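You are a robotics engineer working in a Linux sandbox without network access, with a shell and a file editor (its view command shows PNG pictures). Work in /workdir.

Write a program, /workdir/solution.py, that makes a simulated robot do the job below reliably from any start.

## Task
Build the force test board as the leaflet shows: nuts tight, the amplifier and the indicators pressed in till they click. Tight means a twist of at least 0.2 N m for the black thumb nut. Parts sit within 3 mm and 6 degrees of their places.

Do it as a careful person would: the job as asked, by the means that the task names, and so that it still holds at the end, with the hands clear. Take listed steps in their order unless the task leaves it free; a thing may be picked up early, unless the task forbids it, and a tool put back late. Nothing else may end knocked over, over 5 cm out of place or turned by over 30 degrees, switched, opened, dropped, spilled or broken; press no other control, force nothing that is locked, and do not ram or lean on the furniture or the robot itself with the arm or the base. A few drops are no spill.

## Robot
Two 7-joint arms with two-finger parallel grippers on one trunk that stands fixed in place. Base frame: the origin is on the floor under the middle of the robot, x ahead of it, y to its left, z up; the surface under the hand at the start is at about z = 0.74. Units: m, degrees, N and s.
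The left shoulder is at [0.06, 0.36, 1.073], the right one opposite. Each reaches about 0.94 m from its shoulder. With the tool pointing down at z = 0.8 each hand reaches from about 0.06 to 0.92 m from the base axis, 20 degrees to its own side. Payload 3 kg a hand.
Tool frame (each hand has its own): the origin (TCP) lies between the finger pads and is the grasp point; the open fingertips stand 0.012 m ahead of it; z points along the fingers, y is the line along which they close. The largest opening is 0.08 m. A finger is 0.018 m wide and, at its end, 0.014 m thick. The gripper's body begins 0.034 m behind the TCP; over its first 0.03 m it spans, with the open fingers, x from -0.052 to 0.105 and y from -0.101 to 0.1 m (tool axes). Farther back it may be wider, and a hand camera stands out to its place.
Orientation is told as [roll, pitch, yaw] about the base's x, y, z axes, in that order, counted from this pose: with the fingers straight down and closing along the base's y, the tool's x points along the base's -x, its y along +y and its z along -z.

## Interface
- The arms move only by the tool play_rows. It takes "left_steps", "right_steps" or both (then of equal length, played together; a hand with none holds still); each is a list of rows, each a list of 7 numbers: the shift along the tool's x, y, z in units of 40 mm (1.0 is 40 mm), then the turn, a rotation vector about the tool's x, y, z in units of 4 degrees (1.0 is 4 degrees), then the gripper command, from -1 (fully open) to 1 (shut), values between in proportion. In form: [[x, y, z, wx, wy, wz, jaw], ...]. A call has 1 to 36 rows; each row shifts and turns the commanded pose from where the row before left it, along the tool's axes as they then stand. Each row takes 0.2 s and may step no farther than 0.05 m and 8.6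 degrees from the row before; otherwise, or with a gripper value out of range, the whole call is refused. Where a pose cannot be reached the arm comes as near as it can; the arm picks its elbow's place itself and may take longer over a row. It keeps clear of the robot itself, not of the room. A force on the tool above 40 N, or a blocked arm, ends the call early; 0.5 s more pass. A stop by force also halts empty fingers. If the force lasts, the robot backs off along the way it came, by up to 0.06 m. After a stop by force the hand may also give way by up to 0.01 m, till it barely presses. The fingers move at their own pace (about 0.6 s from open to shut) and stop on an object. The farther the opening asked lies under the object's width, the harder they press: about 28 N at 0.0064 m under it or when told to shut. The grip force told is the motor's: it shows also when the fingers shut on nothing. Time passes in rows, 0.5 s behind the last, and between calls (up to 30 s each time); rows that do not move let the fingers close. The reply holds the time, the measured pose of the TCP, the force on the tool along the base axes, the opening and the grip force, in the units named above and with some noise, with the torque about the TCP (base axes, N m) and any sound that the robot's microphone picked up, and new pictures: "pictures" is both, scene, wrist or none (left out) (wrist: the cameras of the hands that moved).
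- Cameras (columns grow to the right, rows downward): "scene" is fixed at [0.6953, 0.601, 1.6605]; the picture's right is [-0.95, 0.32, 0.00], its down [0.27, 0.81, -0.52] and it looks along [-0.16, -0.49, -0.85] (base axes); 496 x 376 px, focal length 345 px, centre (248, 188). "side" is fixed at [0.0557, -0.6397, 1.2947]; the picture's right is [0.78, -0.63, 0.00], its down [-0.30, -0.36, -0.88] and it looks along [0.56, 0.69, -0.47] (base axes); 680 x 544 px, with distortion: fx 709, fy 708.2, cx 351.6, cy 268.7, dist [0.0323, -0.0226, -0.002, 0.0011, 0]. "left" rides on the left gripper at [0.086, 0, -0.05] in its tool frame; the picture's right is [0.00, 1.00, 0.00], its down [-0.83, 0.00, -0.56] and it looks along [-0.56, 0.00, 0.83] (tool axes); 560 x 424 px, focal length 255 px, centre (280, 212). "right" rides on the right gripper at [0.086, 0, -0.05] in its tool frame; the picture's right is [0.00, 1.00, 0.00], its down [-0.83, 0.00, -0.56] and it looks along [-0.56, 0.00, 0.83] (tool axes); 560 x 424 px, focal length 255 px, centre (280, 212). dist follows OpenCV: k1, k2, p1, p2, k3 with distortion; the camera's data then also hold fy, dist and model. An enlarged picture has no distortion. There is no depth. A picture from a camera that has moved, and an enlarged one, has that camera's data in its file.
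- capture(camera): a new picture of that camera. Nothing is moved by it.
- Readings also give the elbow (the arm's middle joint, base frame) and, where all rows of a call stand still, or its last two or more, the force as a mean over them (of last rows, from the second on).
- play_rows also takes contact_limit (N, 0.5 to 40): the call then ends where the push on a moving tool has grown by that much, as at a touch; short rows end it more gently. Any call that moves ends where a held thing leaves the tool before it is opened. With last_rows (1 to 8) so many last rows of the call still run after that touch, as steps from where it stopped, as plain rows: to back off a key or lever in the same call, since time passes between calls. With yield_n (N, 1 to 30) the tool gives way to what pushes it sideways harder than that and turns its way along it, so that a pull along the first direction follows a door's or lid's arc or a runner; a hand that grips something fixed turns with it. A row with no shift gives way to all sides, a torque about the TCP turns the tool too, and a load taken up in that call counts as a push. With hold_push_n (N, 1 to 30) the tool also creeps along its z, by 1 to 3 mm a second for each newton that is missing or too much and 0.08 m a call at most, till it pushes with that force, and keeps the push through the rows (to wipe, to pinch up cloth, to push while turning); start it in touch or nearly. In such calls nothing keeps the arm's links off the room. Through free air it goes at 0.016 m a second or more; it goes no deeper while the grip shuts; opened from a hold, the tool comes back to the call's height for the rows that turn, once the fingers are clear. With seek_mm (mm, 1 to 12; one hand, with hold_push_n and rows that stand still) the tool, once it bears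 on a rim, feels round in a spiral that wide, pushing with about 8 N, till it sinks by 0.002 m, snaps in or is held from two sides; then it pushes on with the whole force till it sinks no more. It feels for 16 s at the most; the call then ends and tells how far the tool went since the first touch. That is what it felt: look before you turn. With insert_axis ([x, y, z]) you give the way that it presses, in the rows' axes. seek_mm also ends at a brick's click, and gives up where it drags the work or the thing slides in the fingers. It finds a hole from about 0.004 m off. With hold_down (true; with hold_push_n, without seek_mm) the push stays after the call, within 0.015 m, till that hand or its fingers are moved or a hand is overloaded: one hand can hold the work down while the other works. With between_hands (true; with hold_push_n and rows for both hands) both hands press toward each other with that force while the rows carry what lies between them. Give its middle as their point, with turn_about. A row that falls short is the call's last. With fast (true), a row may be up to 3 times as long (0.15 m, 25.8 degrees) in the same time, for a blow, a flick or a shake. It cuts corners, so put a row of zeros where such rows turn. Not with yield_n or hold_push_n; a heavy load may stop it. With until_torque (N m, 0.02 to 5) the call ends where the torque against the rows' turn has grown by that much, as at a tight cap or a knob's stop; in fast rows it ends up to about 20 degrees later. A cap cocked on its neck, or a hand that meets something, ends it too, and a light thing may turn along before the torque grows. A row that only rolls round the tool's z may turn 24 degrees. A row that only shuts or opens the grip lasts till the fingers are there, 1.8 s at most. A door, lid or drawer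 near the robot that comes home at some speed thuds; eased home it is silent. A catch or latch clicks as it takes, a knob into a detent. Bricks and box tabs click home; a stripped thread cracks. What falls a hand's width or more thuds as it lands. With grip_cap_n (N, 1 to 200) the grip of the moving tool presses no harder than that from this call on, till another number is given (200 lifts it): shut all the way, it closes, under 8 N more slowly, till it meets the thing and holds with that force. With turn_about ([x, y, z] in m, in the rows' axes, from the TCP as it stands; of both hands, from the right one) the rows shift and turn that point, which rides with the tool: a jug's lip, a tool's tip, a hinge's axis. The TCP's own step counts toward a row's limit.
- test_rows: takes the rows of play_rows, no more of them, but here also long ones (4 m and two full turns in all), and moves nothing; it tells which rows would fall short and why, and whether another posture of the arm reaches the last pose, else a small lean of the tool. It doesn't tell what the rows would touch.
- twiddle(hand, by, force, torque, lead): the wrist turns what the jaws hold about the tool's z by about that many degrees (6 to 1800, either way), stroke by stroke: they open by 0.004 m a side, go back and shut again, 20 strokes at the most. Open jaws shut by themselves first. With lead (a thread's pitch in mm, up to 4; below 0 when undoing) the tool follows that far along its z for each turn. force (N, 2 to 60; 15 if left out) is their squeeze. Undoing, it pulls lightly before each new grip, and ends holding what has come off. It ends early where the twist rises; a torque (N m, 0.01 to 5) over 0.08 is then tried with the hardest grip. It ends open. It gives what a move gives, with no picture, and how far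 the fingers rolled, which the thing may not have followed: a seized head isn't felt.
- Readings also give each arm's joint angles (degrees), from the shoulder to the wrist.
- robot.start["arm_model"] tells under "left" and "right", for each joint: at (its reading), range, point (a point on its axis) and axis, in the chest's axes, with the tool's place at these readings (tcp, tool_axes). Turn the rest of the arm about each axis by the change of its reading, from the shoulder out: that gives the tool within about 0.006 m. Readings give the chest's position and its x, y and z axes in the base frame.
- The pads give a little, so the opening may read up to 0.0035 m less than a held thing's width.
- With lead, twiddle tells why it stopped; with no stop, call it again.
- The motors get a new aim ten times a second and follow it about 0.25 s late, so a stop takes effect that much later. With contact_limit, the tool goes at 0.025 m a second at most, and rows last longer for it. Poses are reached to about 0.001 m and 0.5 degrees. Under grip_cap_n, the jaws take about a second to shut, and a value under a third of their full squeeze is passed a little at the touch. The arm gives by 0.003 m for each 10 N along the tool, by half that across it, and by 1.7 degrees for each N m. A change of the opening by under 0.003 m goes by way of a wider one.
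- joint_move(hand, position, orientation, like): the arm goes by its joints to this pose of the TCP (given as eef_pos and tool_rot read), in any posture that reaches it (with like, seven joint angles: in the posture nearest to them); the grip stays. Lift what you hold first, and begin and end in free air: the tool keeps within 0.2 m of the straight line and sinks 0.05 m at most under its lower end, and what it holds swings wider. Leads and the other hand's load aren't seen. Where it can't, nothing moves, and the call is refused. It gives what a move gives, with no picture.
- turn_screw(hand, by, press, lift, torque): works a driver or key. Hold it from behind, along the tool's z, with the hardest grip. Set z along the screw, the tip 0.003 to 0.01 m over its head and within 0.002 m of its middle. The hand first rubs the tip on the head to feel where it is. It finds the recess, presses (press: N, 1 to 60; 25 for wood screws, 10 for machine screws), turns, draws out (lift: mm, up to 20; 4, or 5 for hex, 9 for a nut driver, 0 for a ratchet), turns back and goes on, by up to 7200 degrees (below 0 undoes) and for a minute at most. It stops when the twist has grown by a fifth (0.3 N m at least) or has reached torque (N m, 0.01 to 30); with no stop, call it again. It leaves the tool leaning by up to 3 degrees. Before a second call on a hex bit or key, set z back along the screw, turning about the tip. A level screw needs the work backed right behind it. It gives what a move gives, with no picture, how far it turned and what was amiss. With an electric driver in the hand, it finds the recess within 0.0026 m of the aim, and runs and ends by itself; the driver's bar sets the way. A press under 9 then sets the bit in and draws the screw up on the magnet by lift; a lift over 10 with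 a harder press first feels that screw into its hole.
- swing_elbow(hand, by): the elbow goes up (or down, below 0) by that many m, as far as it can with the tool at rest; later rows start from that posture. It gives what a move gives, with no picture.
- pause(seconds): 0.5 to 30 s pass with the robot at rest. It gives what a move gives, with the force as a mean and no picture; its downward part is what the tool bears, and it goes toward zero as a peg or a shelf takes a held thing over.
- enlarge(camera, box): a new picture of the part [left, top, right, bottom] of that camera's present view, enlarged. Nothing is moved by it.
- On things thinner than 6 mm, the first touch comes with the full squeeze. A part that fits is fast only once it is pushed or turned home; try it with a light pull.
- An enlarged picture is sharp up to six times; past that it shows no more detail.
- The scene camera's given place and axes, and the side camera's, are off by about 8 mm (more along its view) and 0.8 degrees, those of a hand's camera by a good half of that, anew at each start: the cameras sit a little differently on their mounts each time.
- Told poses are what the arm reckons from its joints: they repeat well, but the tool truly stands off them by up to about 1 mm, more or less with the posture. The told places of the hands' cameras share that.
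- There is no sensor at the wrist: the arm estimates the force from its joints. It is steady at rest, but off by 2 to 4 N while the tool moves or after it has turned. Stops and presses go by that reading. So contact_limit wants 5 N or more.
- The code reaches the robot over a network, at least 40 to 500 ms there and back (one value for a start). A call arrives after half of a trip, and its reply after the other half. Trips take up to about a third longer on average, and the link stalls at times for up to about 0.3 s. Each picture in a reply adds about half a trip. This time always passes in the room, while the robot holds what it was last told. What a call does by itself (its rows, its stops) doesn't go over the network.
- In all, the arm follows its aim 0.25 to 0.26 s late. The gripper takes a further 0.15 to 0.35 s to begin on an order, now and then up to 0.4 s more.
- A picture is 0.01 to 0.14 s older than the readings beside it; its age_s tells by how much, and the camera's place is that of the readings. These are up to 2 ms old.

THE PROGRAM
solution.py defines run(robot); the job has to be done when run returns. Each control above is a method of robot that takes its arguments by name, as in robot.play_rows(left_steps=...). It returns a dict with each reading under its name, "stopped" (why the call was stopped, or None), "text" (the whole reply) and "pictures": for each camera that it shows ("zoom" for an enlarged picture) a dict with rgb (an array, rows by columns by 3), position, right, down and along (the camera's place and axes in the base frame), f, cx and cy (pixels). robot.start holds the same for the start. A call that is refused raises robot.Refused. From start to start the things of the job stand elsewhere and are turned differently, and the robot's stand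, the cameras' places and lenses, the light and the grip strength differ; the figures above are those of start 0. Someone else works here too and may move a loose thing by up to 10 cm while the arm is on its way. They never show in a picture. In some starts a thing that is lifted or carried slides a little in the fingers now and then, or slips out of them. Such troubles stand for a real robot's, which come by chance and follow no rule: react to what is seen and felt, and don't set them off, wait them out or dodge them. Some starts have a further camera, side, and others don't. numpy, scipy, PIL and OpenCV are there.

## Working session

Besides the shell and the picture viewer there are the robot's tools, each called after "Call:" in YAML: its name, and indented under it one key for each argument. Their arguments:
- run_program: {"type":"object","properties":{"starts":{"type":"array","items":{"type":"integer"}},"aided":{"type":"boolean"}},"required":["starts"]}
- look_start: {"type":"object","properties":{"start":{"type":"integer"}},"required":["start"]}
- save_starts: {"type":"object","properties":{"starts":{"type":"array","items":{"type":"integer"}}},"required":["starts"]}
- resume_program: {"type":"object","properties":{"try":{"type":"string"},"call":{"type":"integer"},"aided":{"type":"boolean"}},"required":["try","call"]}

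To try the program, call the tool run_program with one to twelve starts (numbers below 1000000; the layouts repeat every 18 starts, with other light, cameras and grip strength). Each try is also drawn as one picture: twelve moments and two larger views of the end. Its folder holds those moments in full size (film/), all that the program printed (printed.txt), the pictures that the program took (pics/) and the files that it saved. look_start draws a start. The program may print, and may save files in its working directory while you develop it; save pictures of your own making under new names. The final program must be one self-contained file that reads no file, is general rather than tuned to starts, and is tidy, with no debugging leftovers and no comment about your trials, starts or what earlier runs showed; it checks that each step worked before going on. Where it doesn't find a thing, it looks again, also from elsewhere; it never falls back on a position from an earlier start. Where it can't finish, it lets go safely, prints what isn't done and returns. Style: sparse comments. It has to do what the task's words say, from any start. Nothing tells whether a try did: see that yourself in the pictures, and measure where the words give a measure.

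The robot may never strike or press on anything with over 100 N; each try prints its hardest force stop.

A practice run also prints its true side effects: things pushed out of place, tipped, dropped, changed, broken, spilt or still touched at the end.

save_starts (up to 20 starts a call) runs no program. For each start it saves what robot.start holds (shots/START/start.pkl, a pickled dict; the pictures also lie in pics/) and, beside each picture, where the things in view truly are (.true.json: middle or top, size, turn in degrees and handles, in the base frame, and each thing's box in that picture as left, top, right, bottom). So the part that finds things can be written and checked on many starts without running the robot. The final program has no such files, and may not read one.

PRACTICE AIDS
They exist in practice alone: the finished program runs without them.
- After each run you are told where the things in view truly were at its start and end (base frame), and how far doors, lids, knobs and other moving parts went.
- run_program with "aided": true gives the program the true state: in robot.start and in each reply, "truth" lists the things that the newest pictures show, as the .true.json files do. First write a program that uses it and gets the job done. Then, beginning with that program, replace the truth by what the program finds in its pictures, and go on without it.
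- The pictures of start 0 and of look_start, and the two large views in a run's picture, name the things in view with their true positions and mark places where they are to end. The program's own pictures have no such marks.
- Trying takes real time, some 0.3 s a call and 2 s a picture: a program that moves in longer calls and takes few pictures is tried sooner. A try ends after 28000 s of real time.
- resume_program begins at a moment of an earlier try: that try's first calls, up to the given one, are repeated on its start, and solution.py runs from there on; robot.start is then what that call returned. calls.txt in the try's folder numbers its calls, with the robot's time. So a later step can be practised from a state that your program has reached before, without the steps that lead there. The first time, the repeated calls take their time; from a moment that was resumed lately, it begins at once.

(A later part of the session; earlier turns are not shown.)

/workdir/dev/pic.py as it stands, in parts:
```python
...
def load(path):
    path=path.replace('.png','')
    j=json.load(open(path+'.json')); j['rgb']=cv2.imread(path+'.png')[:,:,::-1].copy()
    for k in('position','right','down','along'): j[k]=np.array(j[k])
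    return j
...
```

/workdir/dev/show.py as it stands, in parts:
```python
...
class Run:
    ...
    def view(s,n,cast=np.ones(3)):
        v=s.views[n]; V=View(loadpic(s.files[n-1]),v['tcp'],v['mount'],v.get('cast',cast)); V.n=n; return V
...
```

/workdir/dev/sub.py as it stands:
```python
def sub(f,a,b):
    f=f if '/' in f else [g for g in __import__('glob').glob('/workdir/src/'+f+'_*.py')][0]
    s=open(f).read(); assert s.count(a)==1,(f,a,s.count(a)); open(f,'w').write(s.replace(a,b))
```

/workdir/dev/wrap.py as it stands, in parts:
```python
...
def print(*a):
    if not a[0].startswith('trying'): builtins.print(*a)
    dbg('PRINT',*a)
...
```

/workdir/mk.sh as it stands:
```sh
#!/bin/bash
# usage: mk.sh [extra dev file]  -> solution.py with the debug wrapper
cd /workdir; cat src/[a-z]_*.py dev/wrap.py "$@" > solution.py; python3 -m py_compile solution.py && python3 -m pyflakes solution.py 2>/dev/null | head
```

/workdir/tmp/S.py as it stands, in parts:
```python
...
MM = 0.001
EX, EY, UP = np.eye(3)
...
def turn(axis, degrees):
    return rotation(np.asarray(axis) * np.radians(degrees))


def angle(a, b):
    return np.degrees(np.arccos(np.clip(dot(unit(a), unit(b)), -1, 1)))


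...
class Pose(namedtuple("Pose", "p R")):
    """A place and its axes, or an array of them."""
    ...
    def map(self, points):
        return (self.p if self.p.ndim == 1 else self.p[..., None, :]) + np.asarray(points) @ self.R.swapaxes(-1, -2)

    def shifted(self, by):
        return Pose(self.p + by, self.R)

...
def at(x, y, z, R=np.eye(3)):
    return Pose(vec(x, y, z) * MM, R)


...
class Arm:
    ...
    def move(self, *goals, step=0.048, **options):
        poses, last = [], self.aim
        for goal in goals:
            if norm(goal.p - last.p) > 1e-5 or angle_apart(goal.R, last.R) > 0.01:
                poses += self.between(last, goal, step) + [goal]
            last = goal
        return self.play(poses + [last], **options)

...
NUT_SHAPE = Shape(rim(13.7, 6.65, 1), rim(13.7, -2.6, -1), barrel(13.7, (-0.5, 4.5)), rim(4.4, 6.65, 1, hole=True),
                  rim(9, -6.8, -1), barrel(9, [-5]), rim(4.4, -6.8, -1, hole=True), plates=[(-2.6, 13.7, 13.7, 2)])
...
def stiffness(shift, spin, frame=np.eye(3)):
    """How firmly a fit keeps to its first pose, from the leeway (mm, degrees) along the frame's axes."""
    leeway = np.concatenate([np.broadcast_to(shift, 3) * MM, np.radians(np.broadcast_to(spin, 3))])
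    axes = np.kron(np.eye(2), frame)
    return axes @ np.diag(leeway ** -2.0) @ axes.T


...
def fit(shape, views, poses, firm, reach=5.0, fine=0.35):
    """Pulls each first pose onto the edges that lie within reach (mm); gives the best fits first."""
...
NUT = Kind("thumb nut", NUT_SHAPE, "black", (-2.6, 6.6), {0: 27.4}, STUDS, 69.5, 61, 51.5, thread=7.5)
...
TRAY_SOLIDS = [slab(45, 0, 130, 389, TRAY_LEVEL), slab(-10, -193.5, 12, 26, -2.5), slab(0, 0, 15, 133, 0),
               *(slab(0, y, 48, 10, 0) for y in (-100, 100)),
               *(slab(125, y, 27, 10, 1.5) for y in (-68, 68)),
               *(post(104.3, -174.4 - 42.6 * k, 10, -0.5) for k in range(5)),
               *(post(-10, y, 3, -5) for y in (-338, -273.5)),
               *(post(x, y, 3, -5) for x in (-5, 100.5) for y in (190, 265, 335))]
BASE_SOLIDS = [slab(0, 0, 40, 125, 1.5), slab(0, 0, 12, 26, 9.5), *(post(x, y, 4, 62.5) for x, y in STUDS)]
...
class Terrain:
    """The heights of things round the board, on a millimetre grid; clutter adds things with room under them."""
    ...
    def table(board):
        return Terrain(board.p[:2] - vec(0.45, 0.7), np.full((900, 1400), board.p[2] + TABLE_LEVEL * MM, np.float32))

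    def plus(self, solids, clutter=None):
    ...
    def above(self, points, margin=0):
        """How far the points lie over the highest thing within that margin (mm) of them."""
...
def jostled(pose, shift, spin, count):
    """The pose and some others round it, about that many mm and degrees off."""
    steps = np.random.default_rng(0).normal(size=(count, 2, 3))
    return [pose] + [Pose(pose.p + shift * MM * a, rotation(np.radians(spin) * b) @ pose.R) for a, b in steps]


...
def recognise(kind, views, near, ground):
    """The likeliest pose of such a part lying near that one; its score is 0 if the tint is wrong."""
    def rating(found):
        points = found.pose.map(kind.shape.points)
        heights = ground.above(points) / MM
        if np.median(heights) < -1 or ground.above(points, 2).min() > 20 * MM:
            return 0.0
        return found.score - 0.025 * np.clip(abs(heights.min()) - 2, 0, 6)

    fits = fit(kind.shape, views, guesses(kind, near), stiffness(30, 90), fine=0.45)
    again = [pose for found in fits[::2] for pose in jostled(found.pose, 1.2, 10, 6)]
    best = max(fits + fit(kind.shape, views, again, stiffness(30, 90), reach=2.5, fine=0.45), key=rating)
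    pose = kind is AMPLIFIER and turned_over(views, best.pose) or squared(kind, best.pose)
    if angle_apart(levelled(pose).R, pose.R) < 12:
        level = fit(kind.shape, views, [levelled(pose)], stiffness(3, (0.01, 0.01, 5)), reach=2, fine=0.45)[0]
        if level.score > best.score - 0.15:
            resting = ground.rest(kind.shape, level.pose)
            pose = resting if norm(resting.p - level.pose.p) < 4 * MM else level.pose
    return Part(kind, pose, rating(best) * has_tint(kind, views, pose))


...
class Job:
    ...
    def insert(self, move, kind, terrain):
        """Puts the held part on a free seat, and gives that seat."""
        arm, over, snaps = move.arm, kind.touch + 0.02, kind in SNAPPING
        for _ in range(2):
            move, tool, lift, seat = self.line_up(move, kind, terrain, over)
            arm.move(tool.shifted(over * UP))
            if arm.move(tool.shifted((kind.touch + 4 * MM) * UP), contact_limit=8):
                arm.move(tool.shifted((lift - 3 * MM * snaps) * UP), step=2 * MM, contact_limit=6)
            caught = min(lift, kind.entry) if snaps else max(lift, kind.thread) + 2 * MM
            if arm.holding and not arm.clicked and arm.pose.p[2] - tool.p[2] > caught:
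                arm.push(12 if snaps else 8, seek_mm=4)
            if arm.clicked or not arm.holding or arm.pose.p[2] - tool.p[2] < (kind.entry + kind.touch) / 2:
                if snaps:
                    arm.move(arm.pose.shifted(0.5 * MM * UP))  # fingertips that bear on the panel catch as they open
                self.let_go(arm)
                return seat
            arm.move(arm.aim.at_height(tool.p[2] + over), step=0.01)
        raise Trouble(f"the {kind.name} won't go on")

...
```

View /workdir/tmp/m.png

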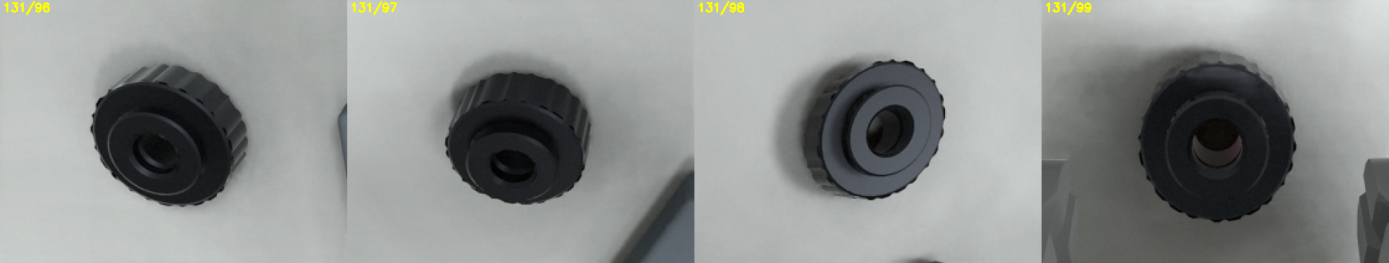

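```bash
cd /workdir && cat > tmp/n1.py <<'EOF'
import sys,types,time,re; sys.path.insert(0,'/workdir/dev')
from show import *
from multiprocessing import Pool
def one(d):
    if not os.path.exists(d+'/W.pkl'): return []
    R=Run(os.path.basename(d)); W=pickle.load(open(d+'/W.pkl','rb')); tray=Pose(*W['tray'])
    ground=Terrain.table(tray).plus(tray.map(s) for s in TRAY_SOLIDS+BASE_SOLIDS); out=[]
    def rating(found):
        points=found.pose.map(NUT.shape.points); heights=ground.above(points)/MM
        if np.median(heights)<-1: return 0.,heights.min()
        return found.score-0.025*np.clip(abs(heights.min())-2,0,6),heights.min()
    for r in R.rec:
        if r['tag']=='inspect' and r['kind']=='thumb nut' and r['score']>.5:
            vs=[R.view(n) for n in r['views']]; pose=Pose(*r['pose'])
            a=fit(NUT_SHAPE,vs,jostled(pose,1,4,4),stiffness(30,90),reach=2.5,fine=.45)[0]
            b=fit(NUT_SHAPE,vs,jostled(pose@at(0,0,4,turn(EY,180)),1,4,4),stiffness(30,90),reach=2.5,fine=.45)[0]
            out.append((rating(a)[0]-rating(b)[0],'%s %s t%.0f rec %.2f own %.2f h%.1f twin %.2f h%.1f (t%.0f)'%(d[-12:],r['views'][0],angle(pose.axis,UP),r['score'],*rating(a),*rating(b),angle(b.pose.axis,UP))))
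    return out
with Pool(2) as P: A=sum(P.map(one,sorted(glob.glob('/workdir/runs/029_*')+glob.glob('/workdir/runs/03[124]_*')+glob.glob('/workdir/runs/024_*'))),[])
A.sort(); print(len(A))
for a in A[:14]: print('%.2f'%a[0],a[1])
print(np.percentile([a[0] for a in A],[10,25,50,90]))
EOF
python3 tmp/n1.py
```

```text
130
-0.17 031_start113 90 t0 rec 0.66 own 0.68 h-4.2 twin 0.85 h-0.1 (t180)
-0.14 034_start131 96 t0 rec 0.65 own 0.61 h-4.5 twin 0.76 h-0.3 (t179)
0.13 /024_start95 91 t180 rec 0.74 own 0.75 h-0.7 twin 0.61 h-5.0 (t1)
0.16 032_start117 70 t18 rec 0.66 own 0.64 h-1.7 twin 0.48 h-2.0 (t162)
0.16 034_start131 141 t180 rec 0.54 own 0.56 h-18.9 twin 0.40 h-23.6 (t1)
0.17 /024_start95 95 t90 rec 0.75 own 0.77 h-0.5 twin 0.59 h-0.3 (t88)
0.18 034_start131 141 t180 rec 0.54 own 0.58 h-19.0 twin 0.40 h-23.6 (t1)
0.18 032_start117 70 t21 rec 0.65 own 0.63 h-1.1 twin 0.46 h0.7 (t158)
0.20 031_start110 76 t21 rec 0.60 own 0.58 h-5.1 twin 0.38 h0.1 (t159)
0.20 029_start101 102 t90 rec 0.73 own 0.72 h-0.4 twin 0.52 h-0.4 (t95)
0.20 031_start110 76 t21 rec 0.60 own 0.58 h-5.1 twin 0.38 h-0.6 (t161)
0.21 034_start131 145 t90 rec 0.69 own 0.69 h-0.8 twin 0.48 h-0.8 (t90)
0.23 034_start135 74 t18 rec 0.71 own 0.66 h-5.2 twin 0.43 h-0.6 (t162)
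0.24 /029_start99 77 t19 rec 0.73 own 0.69 h-4.7 twin 0.45 h0.1 (t161)
[0.23520186 0.30223056 0.34117053 0.41131706]
```

```bash
cd /workdir && python3 - <<'EOF'
import sys; sys.path.insert(0,'dev')
from sub import sub
sub('e','''for pose in jostled(found.pose, 1.2, 10, 6)]
''','''for pose in jostled(found.pose, 1.2, 10, 6)]
    if kind is NUT:
        again += [found.pose @ at(0, 0, 4, turn(EY, 180)) for found in fits]
''')
sub('g','''            if arm.move(tool.shifted((kind.touch + 4 * MM) * UP), contact_limit=8):
                arm.move(tool.shifted((lift - 3 * MM * snaps) * UP), step=2 * MM, contact_limit=6)
            caught = min(lift, kind.entry) if snaps else max(lift, kind.thread) + 2 * MM
''','''            low = max(lift - 3 * MM, 2 * MM) if snaps else lift  # a catch is left for the fingertips to press in
            if arm.move(tool.shifted((kind.touch + 4 * MM) * UP), contact_limit=8):
                arm.move(tool.shifted(low * UP), step=2 * MM, contact_limit=6)
            caught = min(low + 1.5 * MM, kind.entry) if snaps else max(lift, kind.thread) + 2 * MM
''')
EOF
cat > tmp/n2.py <<'EOF'
import sys,types,time,re; sys.path.insert(0,'/workdir/dev')
from show import *
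from multiprocessing import Pool
def one(d):
    if not os.path.exists(d+'/W.pkl'): return []
    R=Run(os.path.basename(d)); W=pickle.load(open(d+'/W.pkl','rb')); tray=Pose(*W['tray'])
    ground=Terrain.table(tray).plus(tray.map(s) for s in TRAY_SOLIDS+BASE_SOLIDS); out=[]
    for r in R.rec:
        if r['tag']=='inspect' and r['kind']=='thumb nut' and r['score']>.5:
            vs=[R.view(n) for n in r['views']]; pose=Pose(*r['pose']); p=recognise(NUT,vs,Pose(*r['first']),ground)
            out.append((angle(p.pose.axis,pose.axis),p.score-r['score'],'%s %s %.2f -> %.2f'%(d[-12:],r['views'][0],r['score'],p.score)))
    return out
with Pool(2) as P: A=sum(P.map(one,sorted(glob.glob('/workdir/runs/029_*')+glob.glob('/workdir/runs/03[124]_*'))),[])
print(len(A))
for a in A:
    if a[0]>8 or abs(a[1])>.06: print('%.0f'%a[0],a[2])
EOF
python3 tmp/n2.py; awk 'length>120' src/*.py; ./mk.sh; cp -r src src_035
```

```text
104
180 031_start113 90 0.66 -> 0.82
180 034_start131 96 0.65 -> 0.79
```

```bash
cd /workdir && ls && cat mk.sh && wc -l src/*.py solution.py && diff -r src src_035 && ls runs | tail -15
```

```text
__pycache__
dev
log.txt
mk.sh
pics
runs
shots
solution.py
src
src_013
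src_016
src_021
src_024
src_029
src_031
src_032
src_034
src_035
start0
tmp
#!/bin/bash
# usage: mk.sh [extra dev file]  -> solution.py with the debug wrapper
cd /workdir; cat src/[a-z]_*.py dev/wrap.py "$@" > solution.py; python3 -m py_compile solution.py && python3 -m pyflakes solution.py 2>/dev/null | head
   358 src/a_core.py
   104 src/b_shapes.py
   168 src/c_fit.py
   194 src/d_world.py
   221 src/e_see.py
   240 src/f_plan.py
   614 src/g_job.py
  1996 solution.py
  3895 total
032_start127
032_start128
033_start125
034_start129
034_start130
034_start131
034_start132
034_start133
034_start134
034_start135
034_start136
034_start137
034_start138
034_start139
034_start140
```

Call:
run_program:
  starts: [141,142,143,144,145,146,147,148,149,150,151,152]

```text
start 141: the program ran to its end; ended at 927 s after 458 calls; force stops 0; side effects: none; picture: runs/035_start141/film.png
truly, at the start (base frame, m): rubber damper middle [0.624, 0.27, 0.755], turned -70.0 degrees; load cell middle [0.487, 0.295, 0.753], turned 88.0 degrees; brass spacer middle [0.807, 0.378, 0.744], turned -74.0 degrees; rubber damper middle [0.501, 0.15, 0.753], turned -12.0 degrees; load cell middle [0.779, 0.438, 0.753], turned -167.0 degrees; brass spacer middle [0.726, 0.413, 0.754], turned -36.0 degrees; white lamp panel middle [0.715, 0.105, 0.766], turned -90.0 degrees; black thumb nut middle [0.731, -0.088, 0.757], turned 161.0 degrees; black thumb nut middle [0.677, -0.282, 0.757], turned 20.0 degrees; green amplifier middle [0.504, -0.07, 0.757], turned 12.0 degrees; red indicator middle [0.483, -0.124, 0.751], turned -91.0 degrees; red indicator middle [0.524, -0.125, 0.761], turned -145.0 degrees; green indicator middle [0.677, -0.327, 0.751], turned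 -175.0 degrees; red indicator middle [0.78, 0.05, 0.751], turned -9.0 degrees; red indicator middle [0.814, -0.129, 0.751], turned -108.0 degrees; force board base middle [0.59, 0.105, 0.786], turned -90.0 degrees
truly, at the end (base frame, m): rubber damper middle [0.59, 0.011, 0.767], turned -75.0 degrees; load cell middle [0.589, 0.201, 0.78], turned 87.0 degrees; brass spacer middle [0.589, 0.01, 0.792], turned -102.0 degrees; rubber damper middle [0.589, 0.201, 0.767], turned 17.0 degrees; load cell middle [0.59, 0.011, 0.78], turned 102.0 degrees; brass spacer middle [0.589, 0.2, 0.792], turned -55.0 degrees; white lamp panel middle [0.589, 0.106, 0.801], turned -90.0 degrees; black thumb nut middle [0.589, 0.011, 0.812], turned 134.0 degrees; black thumb nut middle [0.589, 0.201, 0.812], turned 42.0 degrees; green amplifier middle [0.589, 0.106, 0.776], turned 90.0 degrees; red indicator middle [0.577, 0.052, 0.809], turned 176.0 degrees; red indicator middle [0.601, 0.079, 0.809], turned -165.0 degrees; green indicator middle [0.577, 0.106, 0.809], turned 171.0 degrees; red indicator middle [0.577, 0.16, 0.809], turned -97.0 degrees; red indicator middle [0.601, 0.133, 0.809], turned -62.0 degrees
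The board is built.

start 142: the program ran to its end; ended at 851 s after 445 calls; force stops 0; side effects: none; picture: runs/035_start142/film.png
truly, at the start (base frame, m): rubber damper middle [0.476, 0.303, 0.745], turned -3.0 degrees; load cell middle [0.594, 0.396, 0.758], turned -84.0 degrees; brass spacer middle [0.64, 0.467, 0.754], turned 37.0 degrees; rubber damper middle [0.706, 0.342, 0.755], turned -14.0 degrees; load cell middle [0.792, 0.411, 0.748], turned -21.0 degrees; brass spacer middle [0.775, 0.21, 0.75], turned 72.0 degrees; white lamp panel middle [0.715, 0.105, 0.766], turned -90.0 degrees; black thumb nut middle [0.543, -0.322, 0.747], turned 46.0 degrees; black thumb nut middle [0.518, 0.018, 0.757], turned -44.0 degrees; green amplifier middle [0.569, -0.263, 0.762], turned 150.0 degrees; red indicator middle [0.615, -0.334, 0.751], turned -34.0 degrees; red indicator middle [0.521, -0.062, 0.761], turned -177.0 degrees; green indicator middle [0.777, -0.072, 0.751], turned 10.0 degrees; red indicator middle [0.639, -0.111, 0.761], turned 143.0 degrees; red indicator middle [0.486, 0.079, 0.751], turned -22.0 degrees; force board base middle [0.59, 0.105, 0.786], turned -90.0 degrees
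truly, at the end (base frame, m): rubber damper middle [0.591, 0.2, 0.767], turned 3.0 degrees; load cell middle [0.591, 0.2, 0.78], turned -69.0 degrees; brass spacer middle [0.59, 0.01, 0.792], turned -21.0 degrees; rubber damper middle [0.59, 0.01, 0.767], turned -28.0 degrees; load cell middle [0.589, 0.01, 0.78], turned -73.0 degrees; brass spacer middle [0.591, 0.2, 0.792], turned -22.0 degrees; white lamp panel middle [0.591, 0.105, 0.801], turned -90.0 degrees; black thumb nut middle [0.591, 0.2, 0.812], turned 134.0 degrees; black thumb nut middle [0.589, 0.01, 0.812], turned -66.0 degrees; green amplifier middle [0.59, 0.105, 0.776], turned -91.0 degrees; red indicator middle [0.603, 0.132, 0.809], turned 16.0 degrees; red indicator middle [0.579, 0.159, 0.809], turned -79.0 degrees; green indicator middle [0.579, 0.105, 0.809], turned 79.0 degrees; red indicator middle [0.603, 0.078, 0.809], turned 127.0 degrees; red indicator middle [0.578, 0.051, 0.809], turned -116.0 degrees
The board is built.

start 143: the program ran to its end; ended at 1026 s after 465 calls; force stops 0; side effects: none; picture: runs/035_start143/film.png
truly, at the start (base frame, m): rubber damper middle [0.577, 0.387, 0.755], turned 172.0 degrees; load cell middle [0.804, 0.367, 0.758], turned 12.0 degrees; brass spacer middle [0.734, 0.418, 0.754], turned 118.0 degrees; rubber damper middle [0.715, 0.266, 0.755], turned 89.0 degrees; load cell middle [0.587, 0.246, 0.758], turned -8.0 degrees; brass spacer middle [0.621, 0.434, 0.754], turned -177.0 degrees; white lamp panel middle [0.765, 0.055, 0.766], turned -90.0 degrees; black thumb nut middle [0.613, -0.373, 0.747], turned -146.0 degrees; black thumb nut middle [0.765, -0.375, 0.747], turned 58.0 degrees; green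 amplifier middle [0.684, -0.356, 0.752], turned 38.0 degrees; red indicator middle [0.784, -0.209, 0.761], turned 159.0 degrees; red indicator middle [0.546, -0.066, 0.751], turned 143.0 degrees; green indicator middle [0.637, -0.295, 0.761], turned -164.0 degrees; red indicator middle [0.666, -0.231, 0.761], turned 12.0 degrees; red indicator middle [0.833, -0.104, 0.751], turned -86.0 degrees; force board base middle [0.64, 0.055, 0.786], turned -90.0 degrees
truly, at the end (base frame, m): rubber damper middle [0.64, -0.039, 0.767], turned 110.0 degrees; load cell middle [0.64, -0.039, 0.78], turned -56.0 degrees; brass spacer middle [0.639, -0.039, 0.792], turned 89.0 degrees; rubber damper middle [0.641, 0.151, 0.767], turned 68.0 degrees; load cell middle [0.641, 0.151, 0.78], turned -4.0 degrees; brass spacer middle [0.641, 0.151, 0.792], turned -124.0 degrees; white lamp panel middle [0.641, 0.056, 0.801], turned -90.0 degrees; black thumb nut middle [0.639, -0.039, 0.812], turned 159.0 degrees; black thumb nut middle [0.641, 0.151, 0.812], turned 109.0 degrees; green amplifier middle [0.64, 0.056, 0.776], turned 90.0 degrees; red indicator middle [0.653, 0.083, 0.809], turned -174.0 degrees; red indicator middle [0.629, 0.11, 0.809], turned 60.0 degrees; green indicator middle [0.629, 0.056, 0.809], turned -121.0 degrees; red indicator middle [0.653, 0.029, 0.809], turned 43.0 degrees; red indicator middle [0.628, 0.002, 0.809], turned -17.0 degrees
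The board is built.

start 144: the program ran to its end; ended at 973 s after 478 calls; force stops 0; side effects: none; picture: runs/035_start144/film.png
truly, at the start (base frame, m): rubber damper middle [0.487, 0.003, 0.75], turned 37.0 degrees; load cell middle [0.547, 0.37, 0.758], turned -56.0 degrees; brass spacer middle [0.602, 0.261, 0.754], turned -75.0 degrees; rubber damper middle [0.489, 0.16, 0.75], turned -1.0 degrees; load cell middle [0.783, 0.432, 0.748], turned 74.0 degrees; brass spacer middle [0.655, 0.315, 0.754], turned -109.0 degrees; white lamp panel middle [0.715, 0.105, 0.766], turned -90.0 degrees; black thumb nut middle [0.615, -0.219, 0.757], turned -158.0 degrees; black thumb nut middle [0.625, -0.158, 0.757], turned -88.0 degrees; green amplifier middle [0.488, -0.253, 0.752], turned 75.0 degrees; red indicator middle [0.666, -0.195, 0.761], turned -98.0 degrees; red indicator middle [0.741, -0.171, 0.761], turned 137.0 degrees; green indicator middle [0.665, 0.024, 0.761], turned 151.0 degrees; red indicator middle [0.707, -0.321, 0.751], turned -130.0 degrees; red indicator middle [0.818, -0.103, 0.747], turned -86.0 degrees; force board base middle [0.59, 0.105, 0.786], turned -90.0 degrees
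truly, at the end (base frame, m): rubber damper middle [0.59, 0.011, 0.767], turned 33.0 degrees; load cell middle [0.591, 0.201, 0.78], turned -55.0 degrees; brass spacer middle [0.589, 0.012, 0.792], turned -160.0 degrees; rubber damper middle [0.591, 0.201, 0.767], turned 0.0 degrees; load cell middle [0.59, 0.011, 0.78], turned 106.0 degrees; brass spacer middle [0.591, 0.202, 0.792], turned -52.0 degrees; white lamp panel middle [0.59, 0.106, 0.801], turned -91.0 degrees; black thumb nut middle [0.591, 0.201, 0.812], turned 103.0 degrees; black thumb nut middle [0.589, 0.011, 0.812], turned -81.0 degrees; green amplifier middle [0.59, 0.106, 0.776], turned -91.0 degrees; red indicator middle [0.603, 0.133, 0.809], turned -54.0 degrees; red indicator middle [0.579, 0.161, 0.809], turned 151.0 degrees; green indicator middle [0.578, 0.107, 0.809], turned -116.0 degrees; red indicator middle [0.578, 0.053, 0.809], turned 34.0 degrees; red indicator middle [0.602, 0.079, 0.809], turned -84.0 degrees
The board is built.

start 145: the program ran to its end; ended at 954 s after 490 calls; force stops 0; side effects: none; picture: runs/035_start145/film.png
truly, at the start (base frame, m): rubber damper middle [0.698, 0.269, 0.755], turned -19.0 degrees; load cell middle [0.731, 0.491, 0.758], turned -139.0 degrees; brass spacer middle [0.658, 0.396, 0.754], turned -132.0 degrees; rubber damper middle [0.548, 0.148, 0.752], turned -77.0 degrees; load cell middle [0.831, 0.355, 0.753], turned 47.0 degrees; brass spacer middle [0.856, 0.498, 0.744], turned -6.0 degrees; white lamp panel middle [0.765, 0.105, 0.766], turned -90.0 degrees; black thumb nut middle [0.809, -0.183, 0.757], turned 115.0 degrees; black thumb nut middle [0.588, -0.197, 0.757], turned 121.0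 degrees; green amplifier middle [0.692, -0.317, 0.752], turned -138.0 degrees; red indicator middle [0.537, -0.264, 0.751], turned -119.0 degrees; red indicator middle [0.586, -0.34, 0.747], turned 179.0 degrees; green indicator middle [0.563, -0.033, 0.761], turned -30.0 degrees; red indicator middle [0.827, 0.16, 0.747], turned -91.0 degrees; red indicator middle [0.797, -0.326, 0.751], turned -127.0 degrees; force board base middle [0.64, 0.105, 0.786], turned -90.0 degrees
truly, at the end (base frame, m): rubber damper middle [0.64, 0.011, 0.767], turned -60.0 degrees; load cell middle [0.641, 0.2, 0.78], turned 170.0 degrees; brass spacer middle [0.642, 0.2, 0.792], turned -135.0 degrees; rubber damper middle [0.641, 0.2, 0.767], turned -64.0 degrees; load cell middle [0.639, 0.01, 0.78], turned 88.0 degrees; brass spacer middle [0.64, 0.011, 0.792], turned 53.0 degrees; white lamp panel middle [0.641, 0.105, 0.801], turned -90.0 degrees; black thumb nut middle [0.641, 0.2, 0.812], turned 109.0 degrees; black thumb nut middle [0.64, 0.01, 0.812], turned 105.0 degrees; green amplifier middle [0.64, 0.105, 0.776], turned 89.0 degrees; red indicator middle [0.629, 0.159, 0.809], turned -26.0 degrees; green indicator middle [0.629, 0.105, 0.809], turned 63.0 degrees; red indicator middle [0.653, 0.132, 0.809], turned 144.0 degrees; red indicator middle [0.653, 0.078, 0.809], turned -112.0 degrees
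The board is built.

start 146: the program ran to its end; ended at 1062 s after 539 calls; force stops 0; side effects: none; picture: runs/035_start146/film.png
truly, at the start (base frame, m): rubber damper middle [0.512, 0.27, 0.745], turned -45.0 degrees; load cell middle [0.804, 0.139, 0.758], turned -104.0 degrees; brass spacer middle [0.478, 0.207, 0.744], turned 5.0 degrees; rubber damper middle [0.686, 0.189, 0.755], turned -75.0 degrees; load cell middle [0.833, 0.233, 0.748], turned -167.0 degrees; brass spacer middle [0.59, 0.043, 0.754], turned -149.0 degrees; white lamp panel middle [0.765, -0.145, 0.766], turned -90.0 degrees; black thumb nut middle [0.826, -0.164, 0.749], turned 152.0 degrees; black thumb nut middle [0.568, -0.542, 0.752], turned 158.0 degrees; green amplifier middle [0.545, -0.462, 0.758], turned 132.0 degrees; red indicator middle [0.499, -0.359, 0.747], turned -95.0 degrees; red indicator middle [0.674, -0.593, 0.747], turned -165.0 degrees; green indicator middle [0.577, -0.238, 0.761], turned -56.0 degrees; red indicator middle [0.689, -0.417, 0.761], turned -116.0 degrees; red indicator middle [0.831, -0.228, 0.751], turned 149.0 degrees; force board base middle [0.64, -0.145, 0.786], turned -90.0 degrees
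truly, at the end (base frame, m): rubber damper middle [0.64, -0.24, 0.767], turned 105.0 degrees; load cell middle [0.642, -0.05, 0.78], turned -101.0 degrees; brass spacer middle [0.641, -0.05, 0.792], turned -76.0 degrees; rubber damper middle [0.641, -0.05, 0.767], turned -86.0 degrees; load cell middle [0.64, -0.24, 0.78], turned 133.0 degrees; brass spacer middle [0.64, -0.24, 0.792], turned -53.0 degrees; white lamp panel middle [0.641, -0.145, 0.801], turned -90.0 degrees; black thumb nut middle [0.641, -0.05, 0.812], turned -72.0 degrees; black thumb nut middle [0.64, -0.24, 0.812], turned -50.0 degrees; green amplifier middle [0.64, -0.145, 0.776], turned 89.0 degrees; red indicator middle [0.653, -0.172, 0.809], turned 92.0 degrees; red indicator middle [0.653, -0.118, 0.809], turned -103.0 degrees; green indicator middle [0.629, -0.145, 0.809], turned -60.0 degrees; red indicator middle [0.629, -0.199, 0.809], turned -115.0 degrees; red indicator middle [0.63, -0.091, 0.809], turned -125.0 degrees
The board is built.

start 147: the program ran to its end; ended at 975 s after 523 calls; force stops 0; side effects: none; picture: runs/035_start147/film.png
truly, at the start (base frame, m): rubber damper middle [0.542, 0.353, 0.751], turned -177.0 degrees; load cell middle [0.631, 0.294, 0.758], turned 14.0 degrees; brass spacer middle [0.673, 0.364, 0.754], turned -108.0 degrees; rubber damper middle [0.784, 0.39, 0.755], turned -151.0 degrees; load cell middle [0.537, 0.09, 0.748], turned 38.0 degrees; brass spacer middle [0.76, 0.453, 0.75], turned 135.0 degrees; white lamp panel middle [0.765, 0.055, 0.766], turned -90.0 degrees; black thumb nut middle [0.78, -0.268, 0.757], turned 80.0 degrees; black thumb nut middle [0.809, -0.331, 0.757], turned 65.0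 degrees; green amplifier middle [0.589, -0.178, 0.762], turned -86.0 degrees; red indicator middle [0.713, -0.04, 0.761], turned 146.0 degrees; red indicator middle [0.693, -0.223, 0.761], turned -143.0 degrees; green indicator middle [0.672, -0.162, 0.761], turned -99.0 degrees; red indicator middle [0.702, -0.003, 0.761], turned 176.0 degrees; red indicator middle [0.827, -0.179, 0.751], turned -136.0 degrees; force board base middle [0.64, 0.055, 0.786], turned -90.0 degrees
truly, at the end (base frame, m): rubber damper middle [0.641, 0.151, 0.767], turned -165.0 degrees; load cell middle [0.641, 0.151, 0.78], turned 20.0 degrees; brass spacer middle [0.642, 0.151, 0.792], turned -119.0 degrees; rubber damper middle [0.64, -0.039, 0.767], turned -126.0 degrees; load cell middle [0.64, -0.039, 0.78], turned 60.0 degrees; brass spacer middle [0.64, -0.039, 0.792], turned 128.0 degrees; white lamp panel middle [0.641, 0.055, 0.801], turned -91.0 degrees; black thumb nut middle [0.64, -0.039, 0.812], turned 48.0 degrees; black thumb nut middle [0.641, 0.151, 0.812], turned 7.0 degrees; green amplifier middle [0.64, 0.056, 0.776], turned -90.0 degrees; red indicator middle [0.628, 0.001, 0.809], turned -123.0 degrees; red indicator middle [0.653, 0.028, 0.809], turned -104.0 degrees; green indicator middle [0.629, 0.055, 0.809], turned -72.0 degrees; red indicator middle [0.653, 0.082, 0.809], turned -178.0 degrees; red indicator middle [0.629, 0.109, 0.809], turned -50.0 degrees
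The board is built.

start 148: the program ran to its end; ended at 1122 s after 525 calls; force stops 0; side effects: none; picture: runs/035_start148/film.png
truly, at the start (base frame, m): rubber damper middle [0.581, 0.217, 0.755], turned -99.0 degrees; load cell middle [0.746, 0.451, 0.756], turned -25.0 degrees; brass spacer middle [0.811, 0.387, 0.754], turned -81.0 degrees; rubber damper middle [0.765, 0.304, 0.755], turned -147.0 degrees; load cell middle [0.579, 0.277, 0.758], turned 170.0 degrees; brass spacer middle [0.597, 0.499, 0.744], turned 104.0 degrees; white lamp panel middle [0.765, 0.055, 0.766], turned -90.0 degrees; black thumb nut middle [0.855, -0.249, 0.747], turned 130.0 degrees; black thumb nut middle [0.71, -0.157, 0.757], turned 146.0 degrees; green amplifier middle [0.639, -0.37, 0.752], turned -167.0 degrees; red indicator middle [0.825, 0.06, 0.751], turned 145.0 degrees; red indicator middle [0.697, -0.213, 0.761], turned 146.0 degrees; green indicator middle [0.557, -0.111, 0.761], turned -156.0 degrees; red indicator middle [0.449, 0.081, 0.747], turned -91.0 degrees; red indicator middle [0.499, -0.321, 0.747], turned 86.0 degrees; force board base middle [0.64, 0.055, 0.786], turned -90.0 degrees
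truly, at the end (base frame, m): rubber damper middle [0.64, 0.151, 0.767], turned -102.0 degrees; load cell middle [0.64, 0.151, 0.78], turned -44.0 degrees; brass spacer middle [0.641, 0.151, 0.792], turned -67.0 degrees; rubber damper middle [0.64, -0.039, 0.767], turned -128.0 degrees; load cell middle [0.639, -0.039, 0.78], turned 121.0 degrees; brass spacer middle [0.639, -0.039, 0.792], turned 64.0 degrees; white lamp panel middle [0.64, 0.057, 0.801], turned -91.0 degrees; black thumb nut middle [0.64, 0.151, 0.812], turned 85.0 degrees; black thumb nut middle [0.639, -0.039, 0.812], turned 103.0 degrees; green amplifier middle [0.64, 0.056, 0.776], turned -90.0 degrees; red indicator middle [0.627, 0.003, 0.809], turned 59.0 degrees; red indicator middle [0.652, 0.084, 0.809], turned 140.0 degrees; green indicator middle [0.628, 0.057, 0.809], turned -151.0 degrees; red indicator middle [0.628, 0.111, 0.809], turned 136.0 degrees; red indicator middle [0.652, 0.03, 0.809], turned 15.0 degrees
The board is built.

start 149: the program ran to its end; ended at 1072 s after 500 calls; force stops 0; side effects: none; picture: runs/035_start149/film.png
truly, at the start (base frame, m): rubber damper middle [0.74, 0.418, 0.755], turned 97.0 degrees; load cell middle [0.64, 0.601, 0.756], turned -152.0 degrees; brass spacer middle [0.819, 0.632, 0.744], turned 30.0 degrees; rubber damper middle [0.568, 0.287, 0.755], turned 91.0 degrees; load cell middle [0.55, 0.451, 0.756], turned -92.0 degrees; brass spacer middle [0.725, 0.198, 0.754], turned -168.0 degrees; white lamp panel middle [0.765, 0.205, 0.766], turned -90.0 degrees; black thumb nut middle [0.531, 0.103, 0.747], turned 44.0 degrees; black thumb nut middle [0.851, -0.178, 0.747], turned 144.0 degrees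; green amplifier middle [0.596, 0.027, 0.762], turned -117.0 degrees; red indicator middle [0.644, -0.235, 0.751], turned 21.0 degrees; red indicator middle [0.596, -0.154, 0.761], turned 172.0 degrees; green indicator middle [0.713, -0.001, 0.761], turned 27.0 degrees; red indicator middle [0.76, -0.108, 0.761], turned -102.0 degrees; red indicator middle [0.609, -0.199, 0.751], turned 46.0 degrees; force board base middle [0.64, 0.205, 0.786], turned -90.0 degrees
truly, at the end (base frame, m): rubber damper middle [0.64, 0.301, 0.767], turned 77.0 degrees; load cell middle [0.639, 0.111, 0.78], turned -177.0 degrees; brass spacer middle [0.641, 0.301, 0.792], turned -85.0 degrees; rubber damper middle [0.639, 0.111, 0.767], turned 106.0 degrees; load cell middle [0.641, 0.3, 0.78], turned -94.0 degrees; brass spacer middle [0.64, 0.111, 0.792], turned -163.0 degrees; white lamp panel middle [0.641, 0.206, 0.801], turned -90.0 degrees; black thumb nut middle [0.639, 0.111, 0.812], turned 27.0 degrees; black thumb nut middle [0.641, 0.301, 0.812], turned 117.0 degrees; green amplifier middle [0.64, 0.206, 0.776], turned -90.0 degrees; red indicator middle [0.653, 0.233, 0.809], turned 84.0 degrees; red indicator middle [0.653, 0.179, 0.809], turned 141.0 degrees; green indicator middle [0.629, 0.206, 0.809], turned 62.0 degrees; red indicator middle [0.628, 0.152, 0.809], turned 16.0 degrees; red indicator middle [0.629, 0.26, 0.809], turned 62.0 degrees
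The board is built.

start 150: the program ran to its end; ended at 1037 s after 524 calls; force stops 0; side effects: none; picture: runs/035_start150/film.png
truly, at the start (base frame, m): rubber damper middle [0.716, 0.208, 0.755], turned 87.0 degrees; load cell middle [0.679, 0.368, 0.758], turned -19.0 degrees; brass spacer middle [0.566, 0.411, 0.754], turned -39.0 degrees; rubber damper middle [0.774, 0.253, 0.755], turned 178.0 degrees; load cell middle [0.743, 0.515, 0.748], turned -99.0 degrees; brass spacer middle [0.531, 0.167, 0.744], turned -128.0 degrees; white lamp panel middle [0.765, 0.105, 0.766], turned -90.0 degrees; black thumb nut middle [0.531, -0.006, 0.747], turned 29.0 degrees; black thumb nut middle [0.781, -0.331, 0.747], turned 122.0 degrees; green amplifier middle [0.553, -0.159, 0.757], turned 12.0 degrees; red indicator middle [0.795, -0.227, 0.761], turned 134.0 degrees; red indicator middle [0.65, -0.317, 0.751], turned -57.0 degrees; green indicator middle [0.829, -0.157, 0.751], turned 133.0 degrees; red indicator middle [0.847, 0.09, 0.751], turned 35.0 degrees; red indicator middle [0.736, -0.256, 0.761], turned -38.0 degrees; force board base middle [0.64, 0.105, 0.786], turned -90.0 degrees
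truly, at the end (base frame, m): rubber damper middle [0.639, 0.011, 0.767], turned 81.0 degrees; load cell middle [0.641, 0.2, 0.78], turned -33.0 degrees; brass spacer middle [0.641, 0.201, 0.792], turned -81.0 degrees; rubber damper middle [0.641, 0.201, 0.767], turned -153.0 degrees; load cell middle [0.64, 0.011, 0.78], turned -171.0 degrees; brass spacer middle [0.64, 0.011, 0.792], turned -117.0 degrees; white lamp panel middle [0.641, 0.106, 0.801], turned -91.0 degrees; black thumb nut middle [0.639, 0.011, 0.812], turned 16.0 degrees; black thumb nut middle [0.641, 0.201, 0.812], turned -149.0 degrees; green amplifier middle [0.64, 0.106, 0.776], turned -91.0 degrees; red indicator middle [0.652, 0.078, 0.809], turned 178.0 degrees; red indicator middle [0.653, 0.132, 0.809], turned -8.0 degrees; green indicator middle [0.629, 0.106, 0.809], turned 120.0 degrees; red indicator middle [0.629, 0.16, 0.809], turned 83.0 degrees
The board is built.

start 151: the program ran to its end; ended at 1031 s after 499 calls; force stops 0; side effects: none; picture: runs/035_start151/film.png
truly, at the start (base frame, m): rubber damper middle [0.564, 0.523, 0.755], turned 165.0 degrees; load cell middle [0.637, 0.403, 0.758], turned 132.0 degrees; brass spacer middle [0.494, 0.359, 0.752], turned -93.0 degrees; rubber damper middle [0.494, 0.422, 0.751], turned 129.0 degrees; load cell middle [0.721, 0.54, 0.758], turned -23.0 degrees; brass spacer middle [0.839, 0.502, 0.744], turned 105.0 degrees; white lamp panel middle [0.715, 0.155, 0.766], turned -90.0 degrees; black thumb nut middle [0.614, -0.227, 0.757], turned 90.0 degrees; black thumb nut middle [0.517, -0.122, 0.757], turned -131.0 degrees; green amplifier middle [0.758, -0.064, 0.758], turned -1.0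 degrees; red indicator middle [0.627, -0.069, 0.761], turned -134.0 degrees; green indicator middle [0.78, 0.007, 0.747], turned 143.0 degrees; force board base middle [0.59, 0.155, 0.786], turned -90.0 degrees; force board kit board middle [0.635, 0.155, 0.751], turned -90.0 degrees
truly, at the end (base frame, m): rubber damper middle [0.589, 0.061, 0.767], turned 89.0 degrees; load cell middle [0.59, 0.061, 0.78], turned 102.0 degrees; brass spacer middle [0.589, 0.062, 0.792], turned -36.0 degrees; rubber damper middle [0.591, 0.251, 0.767], turned 116.0 degrees; load cell middle [0.59, 0.251, 0.78], turned -70.0 degrees; brass spacer middle [0.591, 0.251, 0.792], turned 57.0 degrees; white lamp panel middle [0.59, 0.157, 0.801], turned -91.0 degrees; black thumb nut middle [0.591, 0.251, 0.812], turned -145.0 degrees; black thumb nut middle [0.589, 0.061, 0.812], turned -178.0 degrees; green amplifier middle [0.59, 0.156, 0.776], turned -90.0 degrees; red indicator middle [0.602, 0.129, 0.809], turned -114.0 degrees; red indicator middle [0.579, 0.211, 0.809], turned -134.0 degrees; green indicator middle [0.578, 0.157, 0.809], turned -165.0 degrees; red indicator middle [0.578, 0.103, 0.809], turned 28.0 degrees; red indicator middle [0.603, 0.183, 0.809], turned 114.0 degrees
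The board is built.

start 152: the program ran to its end; ended at 1072 s after 504 calls; force stops 0; side effects: none; picture: runs/035_start152/film.png
truly, at the start (base frame, m): rubber damper middle [0.759, 0.333, 0.755], turned 34.0 degrees; load cell middle [0.668, 0.503, 0.755], turned -115.0 degrees; brass spacer middle [0.644, 0.434, 0.754], turned 41.0 degrees; rubber damper middle [0.668, 0.147, 0.755], turned 1.0 degrees; load cell middle [0.643, 0.385, 0.758], turned 177.0 degrees; brass spacer middle [0.556, 0.267, 0.754], turned -12.0 degrees; white lamp panel middle [0.715, 0.105, 0.766], turned -90.0 degrees; black thumb nut middle [0.779, -0.296, 0.747], turned -162.0 degrees; black thumb nut middle [0.626, -0.135, 0.757], turned -179.0 degrees; green amplifier middle [0.512, -0.068, 0.762], turned 60.0 degrees; red indicator middle [0.637, -0.087, 0.761], turned -89.0 degrees; red indicator middle [0.689, -0.336, 0.747], turned -152.0 degrees; green indicator middle [0.633, -0.332, 0.751], turned 13.0 degrees; red indicator middle [0.529, 0.094, 0.761], turned 168.0 degrees; red indicator middle [0.538, -0.279, 0.761], turned -92.0 degrees; force board base middle [0.59, 0.105, 0.786], turned -90.0 degrees
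truly, at the end (base frame, m): rubber damper middle [0.589, 0.01, 0.767], turned 40.0 degrees; load cell middle [0.591, 0.2, 0.78], turned -113.0 degrees; brass spacer middle [0.589, 0.01, 0.792], turned 23.0 degrees; rubber damper middle [0.591, 0.201, 0.767], turned 12.0 degrees; load cell middle [0.589, 0.011, 0.78], turned 128.0 degrees; brass spacer middle [0.591, 0.201, 0.792], turned -18.0 degrees; white lamp panel middle [0.59, 0.105, 0.801], turned -90.0 degrees; black thumb nut middle [0.59, 0.201, 0.812], turned 177.0 degrees; black thumb nut middle [0.589, 0.011, 0.812], turned -169.0 degrees; green amplifier middle [0.59, 0.106, 0.776], turned 90.0 degrees; red indicator middle [0.579, 0.159, 0.809], turned -81.0 degrees; red indicator middle [0.578, 0.051, 0.809], turned 84.0 degrees; red indicator middle [0.602, 0.132, 0.809], turned -57.0 degrees
The board is built.
```

```bash
cd /workdir && for s in 141 142 143 144 145 146 147 148 149 150 151 152; do echo "== $s"; grep -E "PRINT (trying|heard)|UNWIND|passed its limit|left the tool|leant|blocked|pop|CRASH" runs/035_start$s/log.txt | cut -c1-170; done
```

```text
== 141
 115.8 PRINT trying again: the rubber damper isn't where it was seen
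== 142
== 143
== 144
 818.4  UNWIND left  [-10.0, -42.2, -12.7, 151.2, -9.2, 70.6, -16.4]
== 145
 828.8  UNWIND left  [-24.3, -41.1, -0.8, 151.4, -0.4, 69.8, -24.6]
== 146
 115.1 PRINT trying again: the rubber damper isn't where it was seen
 346.9  UNWIND left  [-24.1, -41.2, -0.7, 151.3, -0.7, 69.9, -24.5]
 468.3  UNWIND right  [-24.3, -41.2, -0.6, 151.4, -0.4, 69.7, -24.6]
 623.4 PRINT trying again: the thumb nut isn't where it was seen
 647.1 PRINT trying again: the thumb nut isn't where it was seen
 655.4 PRINT trying again: the thumb nut isn't where it was seen
 662.6 PRINT trying again: the thumb nut isn't where it was seen
 669.7 PRINT trying again: the thumb nut isn't where it was seen
== 147
 110.7 PRINT trying again: the rubber damper isn't where it was seen
 341.4 PRINT trying again: the thumb nut isn't where it was seen
 515.8 PRINT trying again: the thumb nut has moved
== 148
 126.6 PRINT trying again: the rubber damper isn't where it was seen
 207.1 PRINT trying again: the rubber damper has moved
 939.6  UNWIND left  [-6.2, -43.0, -16.2, 151.2, -11.4, 71.0, -14.2]
1034.4  UNWIND right  [-16.7, -41.7, -7.0, 151.5, -5.2, 69.8, -20.2]
== 149
 126.2 PRINT trying again: the rubber damper isn't where it was seen
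 588.9 PRINT trying again: the thumb nut isn't where it was seen
 667.8    > l [481.4 -11.0 799.3] F [-1.7, 0.9, -3.6] w0.0 stopped in row 6 (left hand): the held thing left the tool; the commanded pose is now the measured one
 667.8 PRINT trying again: the thumb nut has slipped out
== 150
 531.4 PRINT trying again: the thumb nut isn't where it was seen
 543.9 PRINT trying again: the thumb nut isn't where it was seen
 876.0 PRINT trying again: no room for the fingers round the red indicator
 935.0 PRINT trying again: the red indicator has moved
== 151
 720.8  UNWIND left  [-24.2, -41.4, -0.7, 151.5, -0.5, 69.5, -24.4]
 886.7  UNWIND left  [-24.2, -41.1, -0.8, 151.3, -0.6, 69.8, -24.7]
 895.0  UNWIND right  [-24.3, -41.2, -0.4, 151.4, -0.5, 69.7, -24.4]
== 152
 126.8 PRINT trying again: the rubber damper isn't where it was seen
 267.8 PRINT trying again: the load cell has moved
```

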